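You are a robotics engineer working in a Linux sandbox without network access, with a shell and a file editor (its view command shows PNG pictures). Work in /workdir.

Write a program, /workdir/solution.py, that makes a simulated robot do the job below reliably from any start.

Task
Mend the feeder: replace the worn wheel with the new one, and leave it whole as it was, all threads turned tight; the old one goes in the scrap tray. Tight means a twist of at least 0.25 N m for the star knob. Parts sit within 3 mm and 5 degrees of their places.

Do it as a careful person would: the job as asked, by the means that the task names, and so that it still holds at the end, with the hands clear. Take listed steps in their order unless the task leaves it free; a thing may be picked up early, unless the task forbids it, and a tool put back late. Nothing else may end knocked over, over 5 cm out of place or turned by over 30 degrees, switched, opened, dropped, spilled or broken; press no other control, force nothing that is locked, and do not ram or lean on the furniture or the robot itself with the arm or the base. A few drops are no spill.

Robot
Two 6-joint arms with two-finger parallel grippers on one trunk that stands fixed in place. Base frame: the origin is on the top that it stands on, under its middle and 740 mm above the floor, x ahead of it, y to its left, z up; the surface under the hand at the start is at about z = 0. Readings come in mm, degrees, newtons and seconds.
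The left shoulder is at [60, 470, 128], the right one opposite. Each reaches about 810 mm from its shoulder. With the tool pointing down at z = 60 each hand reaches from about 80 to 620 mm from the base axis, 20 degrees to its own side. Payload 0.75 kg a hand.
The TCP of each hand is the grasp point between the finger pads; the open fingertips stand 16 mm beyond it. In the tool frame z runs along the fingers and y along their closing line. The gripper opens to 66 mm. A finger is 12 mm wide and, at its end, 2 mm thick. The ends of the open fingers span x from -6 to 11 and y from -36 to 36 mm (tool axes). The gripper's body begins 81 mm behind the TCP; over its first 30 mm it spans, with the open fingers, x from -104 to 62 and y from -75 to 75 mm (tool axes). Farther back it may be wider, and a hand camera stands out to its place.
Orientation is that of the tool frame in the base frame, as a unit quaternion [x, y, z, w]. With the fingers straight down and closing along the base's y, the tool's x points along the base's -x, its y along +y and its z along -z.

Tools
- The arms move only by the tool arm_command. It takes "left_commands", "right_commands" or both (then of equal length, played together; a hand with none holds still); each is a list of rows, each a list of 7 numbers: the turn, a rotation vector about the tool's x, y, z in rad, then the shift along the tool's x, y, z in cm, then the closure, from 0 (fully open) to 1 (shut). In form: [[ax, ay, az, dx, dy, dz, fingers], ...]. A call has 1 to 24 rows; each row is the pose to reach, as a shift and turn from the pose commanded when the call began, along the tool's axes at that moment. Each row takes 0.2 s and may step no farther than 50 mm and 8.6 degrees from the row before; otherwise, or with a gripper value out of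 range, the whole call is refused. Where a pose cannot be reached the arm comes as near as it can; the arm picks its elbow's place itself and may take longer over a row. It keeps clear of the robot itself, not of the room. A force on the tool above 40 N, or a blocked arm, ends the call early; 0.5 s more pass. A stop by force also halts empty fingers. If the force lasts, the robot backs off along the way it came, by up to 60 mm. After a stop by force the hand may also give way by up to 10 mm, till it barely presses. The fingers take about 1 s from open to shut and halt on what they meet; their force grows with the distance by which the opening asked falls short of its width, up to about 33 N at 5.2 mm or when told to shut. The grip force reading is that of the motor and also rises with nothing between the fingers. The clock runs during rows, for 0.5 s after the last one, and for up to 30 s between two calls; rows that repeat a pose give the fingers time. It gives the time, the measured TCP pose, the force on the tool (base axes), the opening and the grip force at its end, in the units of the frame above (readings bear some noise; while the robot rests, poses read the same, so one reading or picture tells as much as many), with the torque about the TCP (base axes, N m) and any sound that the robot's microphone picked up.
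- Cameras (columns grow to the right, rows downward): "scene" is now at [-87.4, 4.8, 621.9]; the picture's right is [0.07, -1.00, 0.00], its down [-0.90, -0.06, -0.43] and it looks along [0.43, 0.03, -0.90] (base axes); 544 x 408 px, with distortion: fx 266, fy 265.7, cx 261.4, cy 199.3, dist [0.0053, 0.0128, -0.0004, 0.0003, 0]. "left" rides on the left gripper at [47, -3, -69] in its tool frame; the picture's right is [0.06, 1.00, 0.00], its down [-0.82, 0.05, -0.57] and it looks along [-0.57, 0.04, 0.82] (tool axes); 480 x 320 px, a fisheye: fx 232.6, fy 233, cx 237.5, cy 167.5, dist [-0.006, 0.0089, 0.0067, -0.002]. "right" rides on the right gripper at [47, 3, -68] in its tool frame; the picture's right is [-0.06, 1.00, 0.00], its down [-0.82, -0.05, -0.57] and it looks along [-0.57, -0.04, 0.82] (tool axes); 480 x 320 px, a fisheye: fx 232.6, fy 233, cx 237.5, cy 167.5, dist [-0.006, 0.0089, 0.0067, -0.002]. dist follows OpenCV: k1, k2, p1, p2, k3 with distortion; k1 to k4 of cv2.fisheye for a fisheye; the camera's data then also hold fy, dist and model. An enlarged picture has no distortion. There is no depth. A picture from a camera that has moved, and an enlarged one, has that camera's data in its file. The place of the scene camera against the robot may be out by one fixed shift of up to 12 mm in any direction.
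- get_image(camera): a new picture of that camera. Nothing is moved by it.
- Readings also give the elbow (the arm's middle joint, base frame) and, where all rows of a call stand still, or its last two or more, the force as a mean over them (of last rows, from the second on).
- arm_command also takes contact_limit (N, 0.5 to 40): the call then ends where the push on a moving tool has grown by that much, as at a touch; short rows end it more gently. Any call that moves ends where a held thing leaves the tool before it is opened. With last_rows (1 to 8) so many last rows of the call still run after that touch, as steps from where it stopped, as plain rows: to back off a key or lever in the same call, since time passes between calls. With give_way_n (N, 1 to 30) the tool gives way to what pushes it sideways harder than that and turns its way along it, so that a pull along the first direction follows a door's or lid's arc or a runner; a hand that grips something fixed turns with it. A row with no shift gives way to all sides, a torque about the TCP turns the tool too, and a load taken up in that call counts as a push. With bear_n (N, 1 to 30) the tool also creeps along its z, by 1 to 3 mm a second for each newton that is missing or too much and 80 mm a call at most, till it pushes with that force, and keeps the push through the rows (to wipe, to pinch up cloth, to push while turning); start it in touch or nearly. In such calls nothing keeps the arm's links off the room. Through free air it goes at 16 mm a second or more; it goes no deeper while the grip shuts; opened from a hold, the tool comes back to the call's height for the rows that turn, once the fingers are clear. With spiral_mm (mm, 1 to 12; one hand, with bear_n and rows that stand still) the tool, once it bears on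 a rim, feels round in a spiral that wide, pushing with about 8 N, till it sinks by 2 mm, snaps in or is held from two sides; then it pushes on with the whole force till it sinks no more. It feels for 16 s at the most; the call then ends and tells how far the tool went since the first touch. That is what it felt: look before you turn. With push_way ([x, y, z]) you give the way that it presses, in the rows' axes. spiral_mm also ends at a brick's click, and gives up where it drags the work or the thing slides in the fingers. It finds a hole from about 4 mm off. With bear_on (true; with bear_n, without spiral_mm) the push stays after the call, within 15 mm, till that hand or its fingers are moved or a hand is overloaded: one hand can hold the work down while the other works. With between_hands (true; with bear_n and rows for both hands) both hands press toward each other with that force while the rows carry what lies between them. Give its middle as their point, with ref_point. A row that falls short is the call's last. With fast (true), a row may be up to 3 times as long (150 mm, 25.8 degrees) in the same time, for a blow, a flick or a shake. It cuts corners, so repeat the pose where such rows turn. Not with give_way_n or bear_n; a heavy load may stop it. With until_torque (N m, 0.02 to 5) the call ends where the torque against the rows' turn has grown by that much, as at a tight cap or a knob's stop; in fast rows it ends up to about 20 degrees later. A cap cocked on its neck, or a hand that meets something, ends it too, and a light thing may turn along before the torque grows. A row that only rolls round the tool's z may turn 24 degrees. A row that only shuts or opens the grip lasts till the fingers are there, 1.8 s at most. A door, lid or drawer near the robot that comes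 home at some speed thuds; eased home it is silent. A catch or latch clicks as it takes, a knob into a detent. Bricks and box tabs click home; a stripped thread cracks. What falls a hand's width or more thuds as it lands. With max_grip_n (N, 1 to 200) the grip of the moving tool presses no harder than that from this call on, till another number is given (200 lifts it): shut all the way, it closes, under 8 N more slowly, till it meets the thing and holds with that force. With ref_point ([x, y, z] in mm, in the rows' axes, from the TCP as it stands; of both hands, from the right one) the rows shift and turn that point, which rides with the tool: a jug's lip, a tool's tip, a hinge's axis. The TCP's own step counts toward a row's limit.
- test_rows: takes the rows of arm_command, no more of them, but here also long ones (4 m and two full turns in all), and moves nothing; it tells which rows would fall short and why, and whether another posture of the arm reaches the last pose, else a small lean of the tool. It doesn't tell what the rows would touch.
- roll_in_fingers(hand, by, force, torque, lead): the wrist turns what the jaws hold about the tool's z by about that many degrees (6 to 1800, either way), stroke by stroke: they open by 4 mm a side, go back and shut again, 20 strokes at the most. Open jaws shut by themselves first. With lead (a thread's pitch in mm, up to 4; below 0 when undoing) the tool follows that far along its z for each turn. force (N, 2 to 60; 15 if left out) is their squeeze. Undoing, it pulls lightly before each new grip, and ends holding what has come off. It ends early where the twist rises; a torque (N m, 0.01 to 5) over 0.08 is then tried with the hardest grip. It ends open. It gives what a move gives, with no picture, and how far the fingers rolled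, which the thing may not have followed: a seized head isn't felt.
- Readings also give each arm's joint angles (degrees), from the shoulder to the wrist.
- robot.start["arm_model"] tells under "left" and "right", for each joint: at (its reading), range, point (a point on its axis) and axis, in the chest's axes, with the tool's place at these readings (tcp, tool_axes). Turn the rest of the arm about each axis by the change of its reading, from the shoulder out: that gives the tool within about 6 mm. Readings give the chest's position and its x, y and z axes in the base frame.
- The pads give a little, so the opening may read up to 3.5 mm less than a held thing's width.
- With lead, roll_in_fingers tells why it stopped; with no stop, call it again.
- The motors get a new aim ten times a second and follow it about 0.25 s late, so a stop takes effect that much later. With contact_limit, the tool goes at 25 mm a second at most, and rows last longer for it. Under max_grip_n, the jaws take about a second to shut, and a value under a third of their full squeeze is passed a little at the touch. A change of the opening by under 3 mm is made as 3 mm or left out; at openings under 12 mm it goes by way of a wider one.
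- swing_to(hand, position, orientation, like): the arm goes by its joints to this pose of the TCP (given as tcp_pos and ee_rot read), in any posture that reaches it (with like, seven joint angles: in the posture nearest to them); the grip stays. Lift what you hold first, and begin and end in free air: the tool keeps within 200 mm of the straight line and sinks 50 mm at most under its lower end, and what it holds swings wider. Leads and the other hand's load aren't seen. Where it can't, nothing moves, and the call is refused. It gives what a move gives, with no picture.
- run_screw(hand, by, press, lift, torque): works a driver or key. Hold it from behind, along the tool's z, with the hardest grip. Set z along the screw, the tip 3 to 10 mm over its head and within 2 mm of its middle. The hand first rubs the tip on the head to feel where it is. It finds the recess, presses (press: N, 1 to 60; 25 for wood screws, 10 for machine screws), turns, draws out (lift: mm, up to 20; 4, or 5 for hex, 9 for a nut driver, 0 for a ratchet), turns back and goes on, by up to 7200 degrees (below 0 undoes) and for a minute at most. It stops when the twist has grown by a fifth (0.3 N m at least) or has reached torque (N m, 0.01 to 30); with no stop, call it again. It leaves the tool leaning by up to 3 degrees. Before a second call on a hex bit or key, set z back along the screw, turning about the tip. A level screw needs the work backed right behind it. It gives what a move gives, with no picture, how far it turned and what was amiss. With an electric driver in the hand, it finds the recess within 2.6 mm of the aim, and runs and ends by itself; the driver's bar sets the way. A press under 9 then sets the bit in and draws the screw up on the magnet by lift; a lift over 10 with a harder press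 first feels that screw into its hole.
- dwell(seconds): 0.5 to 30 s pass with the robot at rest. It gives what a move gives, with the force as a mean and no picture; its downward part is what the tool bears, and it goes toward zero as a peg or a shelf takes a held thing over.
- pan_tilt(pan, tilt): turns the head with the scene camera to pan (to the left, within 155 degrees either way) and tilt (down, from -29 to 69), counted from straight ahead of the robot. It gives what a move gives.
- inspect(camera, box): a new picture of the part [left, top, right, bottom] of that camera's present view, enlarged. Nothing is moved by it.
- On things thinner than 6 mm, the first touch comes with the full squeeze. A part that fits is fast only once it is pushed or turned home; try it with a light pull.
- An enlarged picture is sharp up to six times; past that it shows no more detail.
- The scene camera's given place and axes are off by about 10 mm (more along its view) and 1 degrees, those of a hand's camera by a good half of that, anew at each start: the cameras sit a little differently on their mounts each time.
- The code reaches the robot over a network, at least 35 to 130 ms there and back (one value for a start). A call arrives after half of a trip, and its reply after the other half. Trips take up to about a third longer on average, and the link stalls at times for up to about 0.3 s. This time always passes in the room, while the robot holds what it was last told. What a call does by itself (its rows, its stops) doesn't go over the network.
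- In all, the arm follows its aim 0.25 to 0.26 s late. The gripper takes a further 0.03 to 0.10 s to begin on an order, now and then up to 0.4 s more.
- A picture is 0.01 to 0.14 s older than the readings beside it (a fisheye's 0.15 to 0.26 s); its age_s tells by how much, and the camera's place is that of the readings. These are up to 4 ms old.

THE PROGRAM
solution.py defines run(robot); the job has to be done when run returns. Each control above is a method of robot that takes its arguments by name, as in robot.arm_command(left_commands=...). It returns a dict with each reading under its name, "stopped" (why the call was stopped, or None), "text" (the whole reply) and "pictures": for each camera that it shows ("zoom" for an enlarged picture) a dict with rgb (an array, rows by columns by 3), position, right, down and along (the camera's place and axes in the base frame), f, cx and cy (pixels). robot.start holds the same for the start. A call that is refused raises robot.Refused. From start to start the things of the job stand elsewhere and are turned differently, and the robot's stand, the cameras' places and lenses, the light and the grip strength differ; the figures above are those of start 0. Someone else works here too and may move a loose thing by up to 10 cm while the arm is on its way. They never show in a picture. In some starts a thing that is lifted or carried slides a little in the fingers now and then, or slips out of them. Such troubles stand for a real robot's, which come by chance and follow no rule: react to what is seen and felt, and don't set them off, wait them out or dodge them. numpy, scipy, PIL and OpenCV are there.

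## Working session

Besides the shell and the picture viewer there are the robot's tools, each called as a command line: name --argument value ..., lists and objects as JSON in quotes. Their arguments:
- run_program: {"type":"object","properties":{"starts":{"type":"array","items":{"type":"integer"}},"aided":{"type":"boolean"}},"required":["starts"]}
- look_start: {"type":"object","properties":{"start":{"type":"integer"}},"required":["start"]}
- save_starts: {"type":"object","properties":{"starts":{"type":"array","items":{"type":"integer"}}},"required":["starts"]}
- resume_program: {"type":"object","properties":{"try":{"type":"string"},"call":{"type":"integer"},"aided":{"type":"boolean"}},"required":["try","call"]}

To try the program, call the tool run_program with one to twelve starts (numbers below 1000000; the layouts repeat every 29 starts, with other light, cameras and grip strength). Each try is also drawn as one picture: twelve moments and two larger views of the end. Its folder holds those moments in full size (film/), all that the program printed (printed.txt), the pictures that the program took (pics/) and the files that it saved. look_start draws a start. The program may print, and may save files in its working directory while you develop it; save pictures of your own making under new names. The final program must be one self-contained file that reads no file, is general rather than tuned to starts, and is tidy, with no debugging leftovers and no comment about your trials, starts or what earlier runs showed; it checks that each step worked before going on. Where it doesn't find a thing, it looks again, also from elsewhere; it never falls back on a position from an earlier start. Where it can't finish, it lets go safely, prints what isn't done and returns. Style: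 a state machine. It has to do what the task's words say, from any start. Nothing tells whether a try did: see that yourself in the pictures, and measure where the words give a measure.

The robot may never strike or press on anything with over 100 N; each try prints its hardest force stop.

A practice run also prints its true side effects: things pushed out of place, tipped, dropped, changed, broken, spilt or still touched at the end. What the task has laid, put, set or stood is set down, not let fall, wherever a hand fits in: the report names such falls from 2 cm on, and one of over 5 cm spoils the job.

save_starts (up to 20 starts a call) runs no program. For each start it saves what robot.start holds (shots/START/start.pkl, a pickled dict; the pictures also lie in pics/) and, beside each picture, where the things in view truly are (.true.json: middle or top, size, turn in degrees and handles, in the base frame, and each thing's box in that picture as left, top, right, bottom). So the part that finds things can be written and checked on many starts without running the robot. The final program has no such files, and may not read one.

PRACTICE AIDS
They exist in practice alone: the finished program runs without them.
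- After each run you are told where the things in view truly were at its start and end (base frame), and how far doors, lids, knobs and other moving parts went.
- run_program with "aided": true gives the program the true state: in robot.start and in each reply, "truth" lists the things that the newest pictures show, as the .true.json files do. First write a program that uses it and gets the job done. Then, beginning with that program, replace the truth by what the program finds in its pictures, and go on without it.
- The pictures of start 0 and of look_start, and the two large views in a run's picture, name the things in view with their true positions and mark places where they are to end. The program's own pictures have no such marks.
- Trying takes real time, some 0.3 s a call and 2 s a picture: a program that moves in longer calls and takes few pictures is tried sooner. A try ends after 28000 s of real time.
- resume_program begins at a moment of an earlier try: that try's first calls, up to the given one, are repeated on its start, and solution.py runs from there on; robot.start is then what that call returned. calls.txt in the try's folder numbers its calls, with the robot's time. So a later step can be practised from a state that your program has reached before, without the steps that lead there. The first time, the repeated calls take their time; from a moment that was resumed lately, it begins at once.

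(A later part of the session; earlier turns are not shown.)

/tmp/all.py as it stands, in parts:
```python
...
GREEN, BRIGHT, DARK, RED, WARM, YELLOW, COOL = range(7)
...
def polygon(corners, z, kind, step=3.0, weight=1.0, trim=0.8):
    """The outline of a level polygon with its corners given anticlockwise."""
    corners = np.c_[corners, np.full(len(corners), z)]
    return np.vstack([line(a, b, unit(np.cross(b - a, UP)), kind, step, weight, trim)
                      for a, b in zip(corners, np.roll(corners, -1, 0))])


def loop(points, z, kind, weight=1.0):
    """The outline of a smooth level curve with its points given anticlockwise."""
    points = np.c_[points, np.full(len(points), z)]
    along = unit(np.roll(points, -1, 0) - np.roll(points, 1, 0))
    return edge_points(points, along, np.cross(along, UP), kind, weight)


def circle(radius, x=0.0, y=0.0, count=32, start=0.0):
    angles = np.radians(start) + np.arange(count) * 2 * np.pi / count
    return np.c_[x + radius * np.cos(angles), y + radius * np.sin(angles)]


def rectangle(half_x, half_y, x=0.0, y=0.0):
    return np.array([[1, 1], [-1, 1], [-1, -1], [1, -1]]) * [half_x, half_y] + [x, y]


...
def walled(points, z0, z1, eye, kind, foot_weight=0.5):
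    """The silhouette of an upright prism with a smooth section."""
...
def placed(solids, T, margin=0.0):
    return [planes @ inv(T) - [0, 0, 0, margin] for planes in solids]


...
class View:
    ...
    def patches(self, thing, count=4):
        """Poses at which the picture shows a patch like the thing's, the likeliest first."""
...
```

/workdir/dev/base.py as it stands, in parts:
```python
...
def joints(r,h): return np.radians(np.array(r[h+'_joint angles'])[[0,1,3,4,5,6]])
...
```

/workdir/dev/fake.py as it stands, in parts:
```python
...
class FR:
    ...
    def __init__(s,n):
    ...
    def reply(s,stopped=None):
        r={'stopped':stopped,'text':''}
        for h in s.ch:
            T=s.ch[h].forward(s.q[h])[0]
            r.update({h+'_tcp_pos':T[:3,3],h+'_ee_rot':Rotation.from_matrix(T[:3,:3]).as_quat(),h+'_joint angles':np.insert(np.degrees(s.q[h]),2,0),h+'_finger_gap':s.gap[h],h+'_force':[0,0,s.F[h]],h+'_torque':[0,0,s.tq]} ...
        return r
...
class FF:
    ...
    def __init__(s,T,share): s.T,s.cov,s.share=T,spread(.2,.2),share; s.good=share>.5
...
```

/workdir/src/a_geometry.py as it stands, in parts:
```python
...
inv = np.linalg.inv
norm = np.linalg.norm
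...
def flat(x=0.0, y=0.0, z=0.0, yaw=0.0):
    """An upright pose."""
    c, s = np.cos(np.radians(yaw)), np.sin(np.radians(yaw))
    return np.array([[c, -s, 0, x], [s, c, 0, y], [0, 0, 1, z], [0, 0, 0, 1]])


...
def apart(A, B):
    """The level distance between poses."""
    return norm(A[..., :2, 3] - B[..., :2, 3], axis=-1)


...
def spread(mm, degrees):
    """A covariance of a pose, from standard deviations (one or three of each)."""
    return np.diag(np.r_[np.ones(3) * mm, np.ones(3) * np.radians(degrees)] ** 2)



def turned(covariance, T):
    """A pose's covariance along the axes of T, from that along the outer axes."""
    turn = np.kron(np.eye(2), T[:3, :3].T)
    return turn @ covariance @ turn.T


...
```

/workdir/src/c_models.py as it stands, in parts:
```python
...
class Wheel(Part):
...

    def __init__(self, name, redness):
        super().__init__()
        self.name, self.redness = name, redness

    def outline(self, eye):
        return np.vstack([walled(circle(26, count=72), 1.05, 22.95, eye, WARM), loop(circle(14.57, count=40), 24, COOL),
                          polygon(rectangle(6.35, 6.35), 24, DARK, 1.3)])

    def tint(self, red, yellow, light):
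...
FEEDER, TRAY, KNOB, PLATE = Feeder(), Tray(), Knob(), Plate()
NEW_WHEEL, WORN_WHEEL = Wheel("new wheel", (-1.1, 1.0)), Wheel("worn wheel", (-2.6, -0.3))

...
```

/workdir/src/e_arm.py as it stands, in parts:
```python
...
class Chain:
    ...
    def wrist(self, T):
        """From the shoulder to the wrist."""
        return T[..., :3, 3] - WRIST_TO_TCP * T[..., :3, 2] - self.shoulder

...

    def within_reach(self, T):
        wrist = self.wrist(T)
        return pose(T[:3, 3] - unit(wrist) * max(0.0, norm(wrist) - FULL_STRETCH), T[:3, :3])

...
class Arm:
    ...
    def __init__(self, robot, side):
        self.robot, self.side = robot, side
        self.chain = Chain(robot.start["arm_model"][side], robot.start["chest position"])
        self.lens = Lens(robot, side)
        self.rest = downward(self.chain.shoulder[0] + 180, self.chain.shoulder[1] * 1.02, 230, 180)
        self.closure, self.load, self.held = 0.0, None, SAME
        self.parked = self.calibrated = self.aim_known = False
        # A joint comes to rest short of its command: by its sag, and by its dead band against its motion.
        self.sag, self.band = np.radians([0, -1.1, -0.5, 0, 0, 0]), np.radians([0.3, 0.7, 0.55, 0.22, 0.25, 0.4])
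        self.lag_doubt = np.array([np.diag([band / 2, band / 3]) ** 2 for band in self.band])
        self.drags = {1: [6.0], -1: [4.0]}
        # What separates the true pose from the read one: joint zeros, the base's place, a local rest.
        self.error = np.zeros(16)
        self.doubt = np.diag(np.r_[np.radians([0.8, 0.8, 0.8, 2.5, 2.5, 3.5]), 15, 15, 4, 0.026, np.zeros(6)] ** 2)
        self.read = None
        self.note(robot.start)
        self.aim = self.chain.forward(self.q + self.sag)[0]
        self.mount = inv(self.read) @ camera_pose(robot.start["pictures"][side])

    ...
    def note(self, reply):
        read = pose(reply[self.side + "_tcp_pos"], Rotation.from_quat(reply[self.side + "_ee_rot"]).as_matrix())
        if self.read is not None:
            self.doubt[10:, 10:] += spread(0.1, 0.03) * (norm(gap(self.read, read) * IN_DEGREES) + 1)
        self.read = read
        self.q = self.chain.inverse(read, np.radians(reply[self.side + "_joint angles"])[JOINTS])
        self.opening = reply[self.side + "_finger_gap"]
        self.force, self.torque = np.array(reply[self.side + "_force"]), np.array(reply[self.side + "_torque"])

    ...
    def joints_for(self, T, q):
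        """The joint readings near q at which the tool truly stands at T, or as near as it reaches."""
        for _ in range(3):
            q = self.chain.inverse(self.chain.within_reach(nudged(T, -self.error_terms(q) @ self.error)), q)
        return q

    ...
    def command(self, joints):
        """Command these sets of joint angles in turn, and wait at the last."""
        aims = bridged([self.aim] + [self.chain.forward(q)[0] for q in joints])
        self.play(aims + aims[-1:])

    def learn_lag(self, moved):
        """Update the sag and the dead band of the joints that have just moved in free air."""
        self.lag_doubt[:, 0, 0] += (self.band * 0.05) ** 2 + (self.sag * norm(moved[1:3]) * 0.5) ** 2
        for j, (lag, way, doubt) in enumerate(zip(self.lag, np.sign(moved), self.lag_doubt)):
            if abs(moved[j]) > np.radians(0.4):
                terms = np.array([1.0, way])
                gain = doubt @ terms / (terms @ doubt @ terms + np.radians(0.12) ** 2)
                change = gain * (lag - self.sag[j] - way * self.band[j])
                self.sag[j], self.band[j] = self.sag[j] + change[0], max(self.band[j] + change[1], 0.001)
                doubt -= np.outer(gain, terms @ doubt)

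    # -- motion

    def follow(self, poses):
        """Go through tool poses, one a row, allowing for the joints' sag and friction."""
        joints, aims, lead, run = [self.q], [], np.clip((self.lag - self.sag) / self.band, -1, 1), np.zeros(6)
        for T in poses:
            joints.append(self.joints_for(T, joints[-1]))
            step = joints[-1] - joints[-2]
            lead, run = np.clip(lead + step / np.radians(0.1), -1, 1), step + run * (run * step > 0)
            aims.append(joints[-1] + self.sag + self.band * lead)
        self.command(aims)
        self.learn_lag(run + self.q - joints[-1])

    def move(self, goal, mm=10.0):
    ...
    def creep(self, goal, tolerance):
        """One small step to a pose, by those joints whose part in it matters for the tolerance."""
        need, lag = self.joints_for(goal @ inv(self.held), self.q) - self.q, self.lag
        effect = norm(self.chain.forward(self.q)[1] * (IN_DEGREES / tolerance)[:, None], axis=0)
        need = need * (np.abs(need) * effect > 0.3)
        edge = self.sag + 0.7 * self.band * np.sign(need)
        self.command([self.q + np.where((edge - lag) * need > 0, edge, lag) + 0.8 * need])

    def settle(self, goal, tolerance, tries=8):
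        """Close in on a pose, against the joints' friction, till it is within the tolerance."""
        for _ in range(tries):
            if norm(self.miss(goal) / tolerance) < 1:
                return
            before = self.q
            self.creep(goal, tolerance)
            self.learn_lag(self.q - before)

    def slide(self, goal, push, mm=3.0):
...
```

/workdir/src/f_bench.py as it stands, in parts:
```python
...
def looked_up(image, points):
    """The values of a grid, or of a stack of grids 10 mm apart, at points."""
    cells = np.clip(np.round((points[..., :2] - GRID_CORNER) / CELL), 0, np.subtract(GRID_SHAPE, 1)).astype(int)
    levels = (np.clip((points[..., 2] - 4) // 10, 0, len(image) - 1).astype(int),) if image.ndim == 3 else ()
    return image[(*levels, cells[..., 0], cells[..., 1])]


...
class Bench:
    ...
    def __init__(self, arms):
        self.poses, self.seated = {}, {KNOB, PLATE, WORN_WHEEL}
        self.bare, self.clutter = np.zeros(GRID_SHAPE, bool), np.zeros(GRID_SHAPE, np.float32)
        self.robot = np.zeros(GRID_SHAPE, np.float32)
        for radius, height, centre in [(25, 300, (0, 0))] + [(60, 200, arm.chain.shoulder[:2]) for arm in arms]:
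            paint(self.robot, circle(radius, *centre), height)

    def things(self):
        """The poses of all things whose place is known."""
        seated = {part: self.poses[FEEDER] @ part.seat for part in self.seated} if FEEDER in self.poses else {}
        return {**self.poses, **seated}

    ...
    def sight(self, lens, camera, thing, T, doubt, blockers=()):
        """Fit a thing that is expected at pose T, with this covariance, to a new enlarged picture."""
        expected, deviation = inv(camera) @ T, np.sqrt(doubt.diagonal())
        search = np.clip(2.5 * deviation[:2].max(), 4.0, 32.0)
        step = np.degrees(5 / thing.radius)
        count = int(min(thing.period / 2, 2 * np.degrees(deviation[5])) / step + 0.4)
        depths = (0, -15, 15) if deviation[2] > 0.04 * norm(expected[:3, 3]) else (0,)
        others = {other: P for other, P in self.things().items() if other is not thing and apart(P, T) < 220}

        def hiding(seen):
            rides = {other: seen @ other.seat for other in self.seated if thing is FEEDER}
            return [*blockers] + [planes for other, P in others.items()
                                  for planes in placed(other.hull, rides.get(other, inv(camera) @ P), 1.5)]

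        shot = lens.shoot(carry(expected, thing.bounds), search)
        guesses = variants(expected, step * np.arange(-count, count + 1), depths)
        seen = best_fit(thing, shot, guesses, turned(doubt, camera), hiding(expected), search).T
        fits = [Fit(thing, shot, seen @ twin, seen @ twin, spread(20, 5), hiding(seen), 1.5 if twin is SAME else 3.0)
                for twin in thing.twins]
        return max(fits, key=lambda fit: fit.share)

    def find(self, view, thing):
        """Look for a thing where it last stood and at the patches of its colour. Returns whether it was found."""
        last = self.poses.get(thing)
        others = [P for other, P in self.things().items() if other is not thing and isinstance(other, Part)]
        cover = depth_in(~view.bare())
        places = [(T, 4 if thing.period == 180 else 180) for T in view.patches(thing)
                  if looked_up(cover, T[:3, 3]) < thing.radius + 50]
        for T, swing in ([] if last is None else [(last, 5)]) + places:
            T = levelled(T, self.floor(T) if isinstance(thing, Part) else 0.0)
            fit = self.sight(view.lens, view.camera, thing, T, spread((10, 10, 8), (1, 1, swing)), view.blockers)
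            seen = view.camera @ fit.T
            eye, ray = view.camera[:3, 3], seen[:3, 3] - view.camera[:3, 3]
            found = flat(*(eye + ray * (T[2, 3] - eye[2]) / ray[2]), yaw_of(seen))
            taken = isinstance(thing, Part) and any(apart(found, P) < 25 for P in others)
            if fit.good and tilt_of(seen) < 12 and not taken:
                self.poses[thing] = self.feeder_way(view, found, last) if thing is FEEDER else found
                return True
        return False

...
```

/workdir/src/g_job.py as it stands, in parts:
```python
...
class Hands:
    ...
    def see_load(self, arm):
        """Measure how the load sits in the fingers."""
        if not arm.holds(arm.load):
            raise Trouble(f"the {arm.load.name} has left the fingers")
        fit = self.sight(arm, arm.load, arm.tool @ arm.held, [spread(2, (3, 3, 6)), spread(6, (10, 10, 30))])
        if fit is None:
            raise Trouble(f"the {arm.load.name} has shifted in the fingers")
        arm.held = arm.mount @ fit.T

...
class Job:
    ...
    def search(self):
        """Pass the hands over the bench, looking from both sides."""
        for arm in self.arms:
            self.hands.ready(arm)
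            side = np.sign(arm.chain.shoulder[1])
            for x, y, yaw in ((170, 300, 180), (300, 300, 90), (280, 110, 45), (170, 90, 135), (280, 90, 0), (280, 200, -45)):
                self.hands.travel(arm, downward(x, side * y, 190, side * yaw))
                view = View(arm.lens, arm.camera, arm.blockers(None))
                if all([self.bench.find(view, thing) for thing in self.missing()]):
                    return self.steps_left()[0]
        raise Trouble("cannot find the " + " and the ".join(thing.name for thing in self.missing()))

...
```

```bash
cd /workdir; python3 - <<'EOF'
import re
def sub(path, a, b, n=1):
    s=open(path).read(); assert s.count(a)>=1, (path,a); open(path,'w').write(s.replace(a,b) if n==0 else s.replace(a,b,n))
# wheel rims
sub('src/c_models.py','''    def __init__(self, name, redness):
        super().__init__()
        self.name, self.redness = name, redness

    def outline(self, eye):
        return np.vstack([walled(circle(26, count=72), 1.05, 22.95, eye, WARM), loop(circle(14.57, count=40), 24, COOL),
                          polygon(rectangle(6.35, 6.35), 24, DARK, 1.3)])
''','''    def __init__(self, name, rim, redness):
        super().__init__()
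        self.name, self.rim, self.redness = name, rim, redness

    def outline(self, eye):
        return np.vstack([walled(circle(26, count=72), 1.05, 22.95, eye, self.rim),
                          loop(circle(14.57, count=40), 24, COOL), polygon(rectangle(6.35, 6.35), 24, DARK, 1.3)])
''')
sub('src/c_models.py','Wheel("new wheel", (-1.1, 1.0)), Wheel("worn wheel", (-2.6, -0.3))','Wheel("new wheel", WARM, (-1.1, 1.0)), Wheel("worn wheel", YELLOW, (-2.6, -0.3))')
# feeder blockers and both directions
sub('src/f_bench.py','''        others = {other: P for other, P in self.things().items() if other is not thing and apart(P, T) < 220}

        def hiding(seen):
            rides = {other: seen @ other.seat for other in self.seated if thing is FEEDER}
            return [*blockers] + [planes for other, P in others.items()
                                  for planes in placed(other.hull, rides.get(other, inv(camera) @ P), 1.5)]
''','''        others = {other: inv(camera) @ P for other, P in self.things().items()
                  if other is not thing and apart(P, T) < 220}

        def hiding(seen):
            poses = {**others, **{part: seen @ part.seat for part in self.seated if thing is FEEDER}}
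            return [*blockers] + [planes for other, P in poses.items() for planes in placed(other.hull, P, 1.5)]
''')
sub('src/f_bench.py','''        places = [(T, 4 if thing.period == 180 else 180) for T in view.patches(thing)
                  if looked_up(cover, T[:3, 3]) < thing.radius + 50]
''','''        places = [(T @ flat(yaw=turn), 4 if thing.period == 180 else 180) for T in view.patches(thing)
                  for turn in ((0, 180) if thing is FEEDER else (0,))
                  if looked_up(cover, T[:3, 3]) < thing.radius + 50]
''')
sub('src/f_bench.py','''        for radius, height, centre in [(25, 300, (0, 0))] + [(60, 200, arm.chain.shoulder[:2]) for arm in arms]:
''','''        mast = [(32, z + 70, (-0.45 * z, 0)) for z in range(0, 280, 20)]
        for radius, height, centre in mast + [(60, 200, arm.chain.shoulder[:2]) for arm in arms]:
''')
# lag model
sub('src/e_arm.py','''        # A joint comes to rest short of its command: by its sag, and by its dead band against its motion.
        self.sag, self.band = np.radians([0, -1.1, -0.5, 0, 0, 0]), np.radians([0.3, 0.7, 0.55, 0.22, 0.25, 0.4])
        self.lag_doubt = np.array([np.diag([band / 2, band / 3]) ** 2 for band in self.band])
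''','')
s=open('src/e_arm.py').read()
a=s.index('    def learn_lag'); b=s.index('    # -- motion')
s=s[:a]+s[b:]
s=s.replace('''        joints, aims, lead, run = [self.q], [], np.clip((self.lag - self.sag) / self.band, -1, 1), np.zeros(6)
        for T in poses:
            joints.append(self.joints_for(T, joints[-1]))
            step = joints[-1] - joints[-2]
            lead, run = np.clip(lead + step / np.radians(0.1), -1, 1), step + run * (run * step > 0)
            aims.append(joints[-1] + self.sag + self.band * lead)
        self.command(aims)
        self.learn_lag(run + self.q - joints[-1])
''','''        joints, aims, lead = [self.q], [], np.clip((self.lag - self.sag) / self.band, -1, 1)
        for T in poses:
            joints.append(self.joints_for(T, joints[-1]))
            lead = np.clip(lead + (joints[-1] - joints[-2]) / np.radians(0.1), -1, 1)
            sag, band = self.chain.yielding(T)
            aims.append(joints[-1] + sag + 0.7 * band * lead)
        self.command(aims)
''')
s=s.replace('''            before = self.q
            self.creep(goal, tolerance)
            self.learn_lag(self.q - before)
''','''            self.creep(goal, tolerance)
''')
s=s.replace('''        self.opening = reply[self.side + "_finger_gap"]
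''','''        self.sag, self.band = self.chain.yielding(read)
        self.opening = reply[self.side + "_finger_gap"]
''')
s=s.replace('''    def within_reach(self, T):''','''    def yielding(self, T):
        """How far the joints rest short of their commands: by their sag, and by a dead band against their motion."""
        reach = norm(self.wrist(T)[:2])
        return (np.radians([0, -reach / 410, -0.52, 0, 0, 0]),
                np.radians([0.25, 0.28 + reach / 1050, 0.42, 0.18, 0.22, 0.3]))

    def within_reach(self, T):''')
s=s.replace("edge = self.sag + 0.7 * self.band * np.sign(need)","edge = self.sag + 0.8 * self.band * np.sign(need)")
open('src/e_arm.py','w').write(s)
sub('src/g_job.py','''        fit = self.sight(arm, arm.load, arm.tool @ arm.held, [spread(2, (3, 3, 6)), spread(6, (10, 10, 30))])
''','''        swing = 20 if arm.load is KNOB else 6
        fit = self.sight(arm, arm.load, arm.tool @ arm.held, [spread(2, (3, 3, swing)), spread(6, (10, 10, 30))])
''')
sub('src/a_geometry.py','** 2)\n\n\n\ndef turned','** 2)\n\n\ndef turned')
sub('src/g_job.py','(280, 200, -45)','(280, 200, -20)')
EOF
grep -n "lag_doubt\|learn_lag" src/* dev/*.py; cat dev/fake.py | head -80; ./mk.sh dev/hooks.py
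```

```text
"""A crude kinematic stand-in for the robot, to check the planner and code paths offline."""
import sys,pickle,glob,json,os,time
src=''.join(open(f).read() for f in sorted(glob.glob('/workdir/src/[a-z]_*.py')))+open('/workdir/dev/hooks.py').read()
open('/tmp/all.py','w').write(src); exec(compile(src,'/tmp/all.py','exec'))
def truth_of(n):
    T={}
    for f in glob.glob(f'/workdir/shots/{n}/pics/*.true.json'):
        d=json.load(open(f)); d=d if isinstance(d,list) else d.get('things',d)
        T.update({t['name']:t for t in d if 'centre' in t})
    return T
class FR:
    class Refused(Exception): pass
    def __init__(s,n):
        s.start=pickle.load(open(f'/workdir/shots/{n}/start.pkl','rb')); t=truth_of(n)
        g=lambda k:flat(*t[k]['centre'][:2],0,t[k]['yaw'])
        F=g('strap feeder'); s.P={FEEDER:F,NEW_WHEEL:g('new wheel'),TRAY:g('scrap tray') if 'scrap tray' in t else {2:flat(215,140,0,-85),5:flat(230,100,0,-82)}[n]}
        for p in (KNOB,PLATE,WORN_WHEEL): s.P[p]=F@p.seat
        s.ch={h:Chain(s.start['arm_model'][h],s.start['chest position']) for h in('left','right')}
        s.q={h:np.radians(s.start[h+'_joint angles'])[JOINTS] for h in s.ch}
        s.sag=np.radians([0,-1.2,-.4,0,0,0]); s.band=np.radians([.35,.6,.5,.2,.25,.4])
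        s.aim={h:s.ch[h].forward(s.q[h]+s.sag)[0] for h in s.ch}; s.gap={h:66. for h in s.ch}; s.held={h:None for h in s.ch}; s.F={h:0 for h in s.ch}; s.tq=0.15
        s.thread=0.0; s.lim={h:np.radians(s.start['arm_model'][h]['range'])[JOINTS] for h in s.ch}; s.qs=[]; s.rows=0; s.minmast=1e9
    def reply(s,stopped=None):
        r={'stopped':stopped,'text':''}
        for h in s.ch:
            T=s.ch[h].forward(s.q[h])[0]
            r.update({h+'_tcp_pos':T[:3,3],h+'_ee_rot':Rotation.from_matrix(T[:3,:3]).as_quat(),h+'_joint angles':np.insert(np.degrees(s.q[h]),2,0),h+'_finger_gap':s.gap[h],h+'_force':[0,0,s.F[h]],h+'_torque':[0,0,s.tq]})
        return r
    def go(s,h,aim):
        c=s.ch[h]; qa=c.inverse(aim,s.q[h]); old=c.forward(s.q[h])[0]
        assert norm(gap(c.forward(qa)[0],aim)*LEVER)<2,('unreachable',aim)
        q=np.clip(s.q[h],qa-s.sag-s.band,qa-s.sag+s.band); T=c.forward(q)[0]; s.F[h]=0; s.aim[h]=aim
        if np.any(qa<s.lim[h][:,0]) or np.any(qa>s.lim[h][:,1]): print('!!LIMIT',h,np.degrees(qa))
        if s.held[h]:
            p,H=s.held[h]; W=T@H; S=s.P[FEEDER]@p.seat; lo,hi=0,1e9
            if apart(W,S)<6:
                lo=S[2,3]
                if p is KNOB:
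                    s.thread+=wrap(yaw_of(T)-yaw_of(old))/360*1.25 if s.P[p][2,3]<lo+8.5 else 0; s.thread=min(s.thread,8)
                    s.tq=0.15+max(0,-s.thread)*10; lo+=s.thread; hi=lo if s.thread<8 else 1e9
            dz=np.clip(W[2,3],lo,hi)-W[2,3]; s.F[h]=2*dz
            if dz: q=c.inverse(raised(T,dz),q); T=c.forward(q)[0]
            s.P[p]=T@H
        s.q[h]=q; s.qs.append(np.degrees(q)); s.rows+=1; s.minmast=min(s.minmast,norm(carry(T,HAND)[:,:2],axis=1).min())
    def arm_command(s,until_torque=None,**k):
        (key,rows),=k.items(); h=key.split('_')[0]; a0=s.aim[h]; last=SAME; assert len(rows)<=24
        for r in rows:
            S=pose(np.array(r[3:6])*10,rot(r[:3])); d=gap(SAME,inv(last)@S); last=S
            assert norm(d[:3])<=50 and (np.degrees(norm(d[3:]))<=8.6 or (norm(d[3:5])<1e-6 and abs(np.degrees(d[5]))<=24)),d
            s.go(h,a0@S); T=s.ch[h].forward(s.q[h])[0]
            if r[6]==1 and not s.held[h]:
                s.gap[h]=0
                for p in (KNOB,PLATE,WORN_WHEEL,NEW_WHEEL):
                    if norm((s.P[p]@p.grasps[0])[:3,3]-T[:3,3])<9: s.held[h]=(p,inv(T)@s.P[p]); s.gap[h]=p.width; break
            elif r[6]<1: s.held[h]=None; s.gap[h]=66*(1-r[6])
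            if until_torque and s.tq>0.45: return s.reply('the torque grew')
        return s.reply()
    def swing_to(s,hand,position,orientation,like): s.go(hand,pose(position,Rotation.from_quat(orientation).as_matrix())); return s.reply()
    def pan_tilt(s,**k): return s.reply()
    def get_image(s,camera): return {'pictures':s.start['pictures']}
class FF:
    good=True; count=100
    def __init__(s,T,share): s.T,s.cov,s.share=T,spread(.2,.2),share; s.good=share>.5
def fsight(self,lens,camera,thing,T,doubt,blockers=()):
    P=R.P[thing]; P=P@flat(yaw=-round((yaw_of(P)-yaw_of(T))/thing.period)*thing.period)
    return FF(inv(camera)@P,1.0 if apart(P,T)<35 else 0.2)
Bench.sight=fsight
View.patches=lambda s,thing,count=4:[levelled(R.P[thing])]
Lens.shoot=lambda s,*a:None
def best_fit(model,shot,guesses,*a): return FF(guesses[0],1)
Fit=lambda m,s,T,*a:FF(T,1)
_mc=Bench.map_clutter
def mc(self,view):
    if not self.bare.any(): _mc(self,view); self.clutter[GRID[...,0]<250]*=1
Bench.map_clutter=mc
if __name__=='__main__':
    os.chdir('/tmp')
    for n in map(int,sys.argv[1:]):
        R=FR(n); print('#########',n); run(R); qs=np.array(R.qs); print('RESULT',n,'rows',R.rows,'mast',round(R.minmast),'qmin',qs.min(0).round(),'qmax',qs.max(0).round())
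```

run_program --starts '[0,1,2,3]'

```text
start 0: the program ran to its end; ended at 787 s after 707 calls; force stops 0; side effects: none; picture: runs/016_start0/film.png
truly, at the start (base frame, mm): strap feeder middle [180.0, -6.0, 42.0], turned -97.0 degrees; new wheel middle [267.0, -178.0, 12.0], turned -40.0 degrees; bridge plate middle [181.0, -4.0, 73.0], turned -97.0 degrees; star knob middle [172.0, -74.0, 77.0], turned -97.0 degrees; worn wheel middle [184.0, 22.0, 46.0], turned -97.0 degrees; scrap tray top [174.0, 264.0, 4.0], turned -91.0 degrees; leaflet middle [478.0, 13.0, 133.0], turned -100.0 degrees; scrap tray middle [174.0, 264.0, 20.0], turned -91.0 degrees
truly, at the end (base frame, mm): strap feeder middle [180.0, -6.0, 42.0], turned -97.0 degrees; new wheel middle [184.0, 21.0, 46.0], turned -96.0 degrees; bridge plate middle [180.0, -4.0, 73.0], turned -97.0 degrees; star knob middle [172.0, -74.0, 77.0], turned -61.0 degrees; worn wheel middle [174.0, 263.0, 16.0], turned -76.0 degrees; scrap tray top [174.0, 264.0, 4.0], turned -91.0 degrees; scrap tray middle [174.0, 264.0, 20.0], turned -91.0 degrees; supplies carton middle [540.0, -475.0, 65.0], turned -86.0 degrees; tape roll middle [550.0, 555.0, 24.0], turned 0.0 degrees
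9 -0.2  -0.12 -2.6 ] sd [0.2  0.23 0.25 0.71 0.61 0.48] exp 6.5 0.4s
   [675] knob_height 0.56
   [677] roll -72 False gap 34.7 F [0.1 1.3 0.5] T [0.02 0.27 0.17]
   [679] roll 72 False gap 49.9 F [-0.6  1.4 -0.6] T [-0.1  -0.01 -0.14]
    [680] #137 right sees star knob 0.77/115 off [-0.29 -0.17 -0.19 -0.41  0.05 -2.02] sd [0.2  0.23 0.26 0.71 0.6  0.47] exp 6.6 0.4s
   [680] knob_height 0.37
   [682] roll -72 False gap 36.7 F [ 0.3  0.  -0.5] T [0.08 0.43 0.17]
   [684] roll 72 False gap 49.9 F [-0.1 -3.3 -2. ] T [ 0.1  -0.08 -0.1 ]
    [685] #138 right sees star knob 0.79/120 off [-0.24 -0.6  -0.27 -0.36 -0.05 -1.89] sd [0.19 0.23 0.25 0.71 0.6  0.47] exp 6.7 0.3s
   [685] knob_height 0.10
   [687] STOPPED stopped in row 5 (right hand): the torque grew by the amount asked; the commanded pose is now the measured one
   [687] roll -72 True gap 33.9 F [-1.7 -1.4 -0.3] T [ 0.17  0.01 -0.52]
   [694] roll 4 False gap 33.9 F [-1.2 -1.9 -0.3] T [ 0.2  -0.14 -0.65]
   [694] pull_tight 0.47 running 0.19
   [698] regain_aim right [ 0.02 -1.43 -1.09 -0.04  0.3   0.39] [ 0.   -1.01 -0.52  0.    0.    0.  ]
   [699] travel right [163.6  -77.52 127.8  -84.  ] miss [-0.41  0.96  1.06  0.03 -0.05 -0.12] J7 -21 stretch 457 gap 49.9
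    [700] #139 right sees feeder 0.92/178 off [-0.12 -0.43 -0.3  -0.1   0.13  0.08] sd [0.12 0.13 0.19 0.12 0.21 0.07] exp 8.4 0.3s
    [701] #140 right sees star knob 0.76/116 off [  0.05   0.46  -0.18   0.36  -0.42 -36.45] sd [0.19 0.24 0.35 0.77 0.68 0.45] exp 1.0 0.3s
The star knob is tight, with 0.47 N m.
== [701] survey  t=1029s
   [703] travel right [ 240.2 -479.2  230.   180. ] miss [ 1.23 -0.83  1.03  0.11 -0.31 -0.05] J7 -3 stretch 351 gap 49.9
    [705] #141 scene sees feeder 0.96/260 off [ 0.25  0.01 -0.63 -0.71  0.21 -0.  ] sd [0.23 0.09 0.42 0.15 0.16 0.08] exp 10.0 0.3s
   [705] find feeder True [170.78  -9.9    0.   -96.06]
    [706] #142 scene sees scrap tray 0.91/186 off [-2.14 -2.28  5.57 -0.84 -0.    0.  ] sd [0.41 0.43 0.79 0.17 0.19 0.08] exp 10.0 0.2s
   [706] find scrap tray True [157.75 256.35   0.    89.4 ]
    [707] #143 scene sees worn wheel 1.00/128 off [ 1.46  1.57 -3.75 -0.28 -0.24  0.01] sd [1.13 1.22 2.41 0.74 0.74 1.55] exp 10.0 0.1s
   [707] find worn wheel True [160.39 257.85   4.   -75.16]
The feeder is mended.
right sag [ 0.   -0.43 -0.52  0.    0.    0.  ] band [0.25 0.45 0.42 0.18 0.22 0.3 ]
left sag [ 0.   -0.45 -0.52  0.    0.    0.  ] band [0.25 0.46 0.42 0.18 0.22 0.3 ]
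calls 707 real 1038s cpu 45s

start 1: the program ran to its end; ended at 859 s after 749 calls; force stops 0; side effects: none; picture: runs/016_start1/film.png
truly, at the start (base frame, mm): strap feeder middle [346.0, -7.0, 42.0], turned -85.0 degrees; new wheel middle [237.0, -209.0, 12.0], turned -149.0 degrees; bridge plate middle [346.0, -5.0, 73.0], turned -85.0 degrees; star knob middle [353.0, -75.0, 77.0], turned -85.0 degrees; worn wheel middle [344.0, 21.0, 46.0], turned -85.0 degrees; scrap tray top [147.0, 194.0, 4.0], turned -83.0 degrees; scrap tray middle [147.0, 194.0, 20.0], turned -83.0 degrees; leaflet middle [578.0, -40.0, 133.0], turned -91.0 degrees
truly, at the end (base frame, mm): strap feeder middle [345.0, -8.0, 42.0], turned -86.0 degrees; new wheel middle [343.0, 20.0, 46.0], turned -86.0 degrees; bridge plate middle [345.0, -6.0, 73.0], turned -86.0 degrees; star knob middle [350.0, -76.0, 77.0], turned -51.0 degrees; worn wheel middle [148.0, 196.0, 16.0], turned -38.0 degrees; scrap tray top [147.0, 195.0, 4.0], turned -83.0 degrees; scrap tray middle [147.0, 195.0, 20.0], turned -83.0 degrees; supplies carton middle [590.0, -525.0, 65.0], turned -86.0 degrees; tape roll middle [600.0, 505.0, 24.0], turned 0.0 degrees
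 -0.3]
   [722] roll -72 False gap 36.7 F [ 3.4  3.5 -0.4] T [-0.05  0.22  0.1 ]
   [724] roll 71 False gap 49.6 F [ 4.9  5.7 -2.2] T [ 0.09 -0.12 -0.07]
    [725] #137 right sees star knob 0.82/123 off [ 0.06 -0.05 -0.55 -0.17 -0.05  8.52] sd [0.2  0.18 0.19 0.62 0.68 0.42] exp 6.6 0.4s
   [725] knob_height 0.62
   [727] roll -72 False gap 34.8 F [ 3.5  3.2 -0.2] T [ 0.17 -0.1   0.11]
   [729] roll 72 False gap 49.8 F [ 0.2  0.7 -2.2] T [-0.04  0.03 -0.09]
    [730] #138 right sees star knob 0.81/124 off [ 0.16  0.6  -0.5  -0.03 -0.2  14.66] sd [0.21 0.16 0.2  0.56 0.67 0.43] exp 6.7 0.4s
   [730] knob_height 0.12
   [731] settle right [-0.54  0.27 -0.83 -0.    0.15  0.01] F [-5.2 -8.9  0.2]
   [733] STOPPED stopped in row 7 (right hand): the torque grew by the amount asked; the commanded pose is now the measured one
   [733] roll -72 True gap 35.7 F [-2.8 -3.8 -2.1] T [ 0.19 -0.01 -0.09]
   [736] roll 4 False gap 35.1 F [-0.2 -0.6  0.6] T [-0.01 -0.25 -0.22]
   [736] pull_tight 0.49 running 0.11
   [740] regain_aim right [ 0.06 -1.72 -0.99 -0.21  0.28  0.35] [ 0.   -1.21 -0.52  0.    0.    0.  ]
   [741] travel right [340.32 -84.94 127.8  -72.  ] miss [-1.45 -0.06  1.01 -0.02  0.05  0.28] J7 -54 stretch 535 gap 50.2
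    [742] #139 right sees feeder 0.90/172 off [ 0.44  0.19 -0.23  0.06  0.04  0.02] sd [0.12 0.12 0.18 0.12 0.22 0.08] exp 8.5 0.3s
    [743] #140 right sees star knob 0.83/116 off [ -0.18   0.13   0.05  -0.25   0.06 -36.84] sd [0.19 0.24 0.3  0.77 0.66 0.46] exp 1.0 0.3s
The star knob is tight, with 0.49 N m.
== [743] survey  t=1096s
   [745] travel right [ 240.1 -479.5  230.   180. ] miss [ 1.34 -1.22  0.45  0.02 -0.07 -0.25] J7 -3 stretch 358 gap 50.2
    [747] #141 scene sees feeder 0.87/197 off [-2.07 -1.21  0.93  0.18  1.1  -1.04] sd [0.38 0.11 0.48 0.16 0.16 0.1 ] exp 10.0 0.4s
   [747] find feeder True [334.44 -17.19   0.   -85.04]
    [748] #142 scene sees scrap tray 0.96/196 off [-3.13 -2.64  8.93 -1.05 -0.75  0.  ] sd [0.42 0.41 0.86 0.27 0.21 0.1 ] exp 10.0 0.2s
   [748] find scrap tray True [136.56 185.53   0.    95.79]
    [749] #143 scene sees worn wheel 0.95/145 off [-1.83 -1.57  5.17  0.56  0.72 -0.04] sd [0.88 0.75 1.98 0.69 0.76 1.86] exp 10.0 0.1s
   [749] find worn wheel True [138.04 188.29   4.   -38.37]
The feeder is mended.
right sag [ 0.   -0.47 -0.52  0.    0.    0.  ] band [0.25 0.46 0.42 0.18 0.22 0.3 ]
left sag [ 0.   -0.43 -0.52  0.    0.    0.  ] band [0.25 0.45 0.42 0.18 0.22 0.3 ]
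calls 749 real 1104s cpu 47s

start 2: the program ran to its end; ended at 780 s after 690 calls; force stops 0; side effects: none; picture: runs/016_start2/film.png
truly, at the start (base frame, mm): strap feeder middle [229.0, -100.0, 42.0], turned -94.0 degrees; new wheel middle [188.0, -271.0, 12.0], turned -33.0 degrees; bridge plate middle [230.0, -98.0, 73.0], turned -94.0 degrees; star knob middle [224.0, -168.0, 77.0], turned -94.0 degrees; worn wheel middle [232.0, -72.0, 46.0], turned -94.0 degrees; scrap tray top [213.0, 149.0, 4.0], turned -88.0 degrees; tape roll middle [550.0, 455.0, 24.0], turned 0.0 degrees; supplies carton middle [540.0, -575.0, 65.0], turned -86.0 degrees; leaflet middle [437.0, -110.0, 133.0], turned -92.0 degrees
truly, at the end (base frame, mm): strap feeder middle [229.0, -100.0, 42.0], turned -95.0 degrees; new wheel middle [232.0, -72.0, 46.0], turned -4.0 degrees; bridge plate middle [230.0, -97.0, 73.0], turned -94.0 degrees; star knob middle [224.0, -168.0, 77.0], turned -65.0 degrees; worn wheel middle [213.0, 148.0, 16.0], turned -58.0 degrees; scrap tray top [213.0, 148.0, 4.0], turned -88.0 degrees; supplies carton middle [540.0, -575.0, 65.0], turned -86.0 degrees; tape roll middle [550.0, 455.0, 24.0], turned 0.0 degrees; scrap tray middle [213.0, 148.0, 20.0], turned -88.0 degrees
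 1.28
   [661] settle right [-0.08 -0.13 -0.87 -0.01  0.17 -0.53] F [ 3.1  8.3 -1.3]
   [663] roll -72 False gap 36.4 F [2.5 5.6 0.8] T [-0.33 -0.16  0.13]
   [665] roll 71 False gap 50.4 F [1.1 4.6 0. ] T [-0.01 -0.02 -0.08]
    [666] #137 right sees star knob 0.83/123 off [ 0.19 -0.63 -0.23 -0.65 -0.43  2.9 ] sd [0.19 0.25 0.23 0.73 0.6  0.47] exp 6.6 0.4s
   [666] knob_height 1.05
   [668] roll -72 False gap 35.0 F [ 3.1  4.5 -0.4] T [-0.13 -0.08  0.19]
   [670] roll 72 False gap 50.0 F [ 1.5  6.5 -0.9] T [-0.08  0.05 -0.16]
    [671] #138 right sees star knob 0.79/118 off [ 0.4   0.61 -0.49  0.05 -0.34  8.71] sd [0.2  0.22 0.23 0.66 0.64 0.43] exp 6.7 0.4s
   [671] knob_height 0.56
   [673] STOPPED stopped in row 7 (right hand): the torque grew by the amount asked; the commanded pose is now the measured one
   [673] roll -72 True gap 35.7 F [0.9 0.9 0.7] T [ 0.11 -0.01 -0.24]
   [677] roll 4 False gap 35.3 F [-1.1 -1.6  1.6] T [ 0.08  0.   -0.29]
   [677] pull_tight 0.48 running 0.18
   [681] regain_aim right [-0.07 -1.3  -0.96  0.04  0.01  0.17] [ 0.   -0.83 -0.52  0.    0.    0.  ]
   [682] travel right [ 248.91 -162.1   127.8   -84.  ] miss [ 0.29 -0.8  -1.51 -0.34  0.   -0.05] J7 -38 stretch 398 gap 50.0
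    [683] #139 right sees feeder 0.94/188 off [-0.5  -0.16  0.08 -0.01  0.12  0.07] sd [0.11 0.13 0.18 0.11 0.21 0.07] exp 8.4 0.2s
    [684] #140 right sees star knob 0.79/107 off [ -0.26   0.24   0.15  -0.38   0.23 -42.46] sd [0.2  0.26 0.36 0.77 0.7  0.49] exp 1.0 0.3s
The star knob is tight, with 0.48 N m.
== [684] survey  t=1032s
   [686] travel right [ 239.9 -479.6  230.   180. ] miss [ 0.96 -0.72 -0.29  0.02  0.17 -0.15] J7 -3 stretch 336 gap 50.0
    [688] #141 scene sees feeder 0.94/232 off [-4.41  1.12  8.31  0.66 -0.87 -0.05] sd [0.35 0.16 0.53 0.18 0.17 0.11] exp 10.0 0.4s
   [688] find feeder True [253.09 -94.23   0.   -93.52]
    [689] #142 scene sees scrap tray 0.94/192 off [-11.78  -1.77   6.04   1.15   3.01   0.43] sd [0.56 0.34 0.9  0.27 0.17 0.12] exp 10.0 0.2s
   [689] find scrap tray True [224.09 156.56   0.    92.95]
    [690] #143 scene sees worn wheel 0.90/130 off [-5.61 -2.79 11.    1.08 -1.48  1.03] sd [1.74 0.93 2.87 0.92 1.   2.11] exp 10.0 0.2s
   [690] find worn wheel True [233.36 157.71   4.   -57.5 ]
The feeder is mended.
right sag [ 0.   -0.35 -0.52  0.    0.    0.  ] band [0.25 0.42 0.42 0.18 0.22 0.3 ]
left sag [ 0.   -0.42 -0.52  0.    0.    0.  ] band [0.25 0.44 0.42 0.18 0.22 0.3 ]
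calls 690 real 1040s cpu 46s

start 3: the program ran to its end; ended at 761 s after 706 calls; force stops 0; side effects: none; picture: runs/016_start3/film.png
truly, at the start (base frame, mm): strap feeder middle [180.0, -68.0, 42.0], turned -68.0 degrees; new wheel middle [137.0, -321.0, 12.0], turned 84.0 degrees; bridge plate middle [180.0, -66.0, 73.0], turned -68.0 degrees; star knob middle [206.0, -131.0, 77.0], turned -68.0 degrees; worn wheel middle [170.0, -42.0, 46.0], turned -68.0 degrees; scrap tray top [181.0, 214.0, 4.0], turned -118.0 degrees; leaflet middle [499.0, -109.0, 133.0], turned -81.0 degrees; scrap tray middle [181.0, 214.0, 20.0], turned -118.0 degrees; supplies carton middle [540.0, -575.0, 65.0], turned -86.0 degrees
truly, at the end (base frame, mm): strap feeder middle [180.0, -69.0, 42.0], turned -69.0 degrees; new wheel middle [170.0, -43.0, 46.0], turned 111.0 degrees; bridge plate middle [180.0, -67.0, 73.0], turned -69.0 degrees; star knob middle [204.0, -132.0, 77.0], turned -38.0 degrees; worn wheel middle [181.0, 212.0, 16.0], turned -27.0 degrees; scrap tray top [181.0, 214.0, 4.0], turned -118.0 degrees; scrap tray middle [181.0, 214.0, 20.0], turned -118.0 degrees; supplies carton middle [540.0, -575.0, 65.0], turned -86.0 degrees; tape roll middle [550.0, 455.0, 24.0], turned 0.0 degrees
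-0.07 -6.43] sd [0.24 0.2  0.24 0.7  0.69 0.58] exp 6.5 0.4s
   [676] knob_height 1.25
   [678] roll -72 False gap 34.8 F [1.2 0.8 0.6] T [0.07 0.23 0.19]
   [680] roll 72 False gap 49.9 F [-0.2 -0.2 -1.9] T [-0.01 -0.02 -0.11]
    [681] #146 right sees star knob 0.82/114 off [ 0.19 -0.27 -0.38 -0.48 -0.15 -5.86] sd [0.24 0.19 0.24 0.7  0.71 0.58] exp 6.6 0.3s
   [681] knob_height 0.86
   [683] roll -72 False gap 36.8 F [-0.5 -0.1  0.2] T [0.04 0.26 0.15]
   [685] roll 72 False gap 49.9 F [-0.4  0.  -0.2] T [-0.09 -0.04 -0.06]
    [686] #147 right sees star knob 0.86/120 off [ 0.18 -0.17 -0.24 -0.52 -0.01 -5.66] sd [0.23 0.19 0.23 0.7  0.71 0.56] exp 6.7 0.3s
   [686] knob_height 0.62
   [688] STOPPED stopped in row 5 (right hand): the torque grew by the amount asked; the commanded pose is now the measured one
   [688] roll -72 True gap 34.2 F [-0.6  1.5 -0.2] T [-0.21 -0.01 -0.53]
   [693] roll 4 False gap 34.2 F [-0.4 -0.2  0.6] T [-0.07  0.04 -0.56]
   [693] pull_tight 0.50 running 0.15
   [697] regain_aim right [ 0.02 -1.33 -1.06 -0.03  0.16  0.4 ] [ 0.   -0.9  -0.52  0.    0.    0.  ]
   [698] travel right [ 203.6  -133.04  127.8   -60.  ] miss [ 0.07 -0.41 -1.4  -0.25  0.12 -0.02] J7 -53 stretch 418 gap 50.2
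    [699] #148 right sees feeder 0.92/185 off [ 0.09 -0.2   0.09 -0.04  0.06  0.13] sd [0.12 0.12 0.18 0.13 0.21 0.07] exp 8.4 0.3s
    [700] #149 right sees star knob 0.81/110 off [ -0.22   0.11   0.16  -0.57  -0.05 -41.35] sd [0.19 0.23 0.34 0.73 0.65 0.47] exp 1.0 0.3s
The star knob is tight, with 0.50 N m.
== [700] survey  t=972s
   [702] travel right [ 239.8 -479.4  230.   180. ] miss [ 1.8  -0.9   0.06 -0.02 -0.38 -0.32] J7 -3 stretch 353 gap 50.2
    [704] #150 scene sees feeder 0.94/245 off [-7.1   0.88 15.4   0.56 -0.14 -0.64] sd [0.38 0.16 0.68 0.16 0.19 0.08] exp 10.0 0.4s
   [704] find feeder True [178.09 -70.01   0.   -67.97]
    [705] #151 scene sees scrap tray 0.63/129 off [-1.48  4.16 -1.88  0.04 -0.12  0.95] sd [ 4.44  6.47 12.61  2.25  0.84  0.26] exp 10.0 0.2s
   [705] find scrap tray True [172.31 215.13   0.    62.33]
    [706] #152 scene sees worn wheel 0.93/141 off [-7.88 -6.58 18.66  0.95 -0.44 -0.06] sd [1.28 1.02 2.45 0.79 0.92 2.01] exp 10.0 0.1s
   [706] find worn wheel True [179.25 219.02   4.   -27.14]
The feeder is mended.
right sag [ 0.   -0.44 -0.52  0.    0.    0.  ] band [0.25 0.45 0.42 0.18 0.22 0.3 ]
left sag [ 0.   -0.42 -0.52  0.    0.    0.  ] band [0.25 0.45 0.42 0.18 0.22 0.3 ]
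calls 706 real 981s cpu 49s
```

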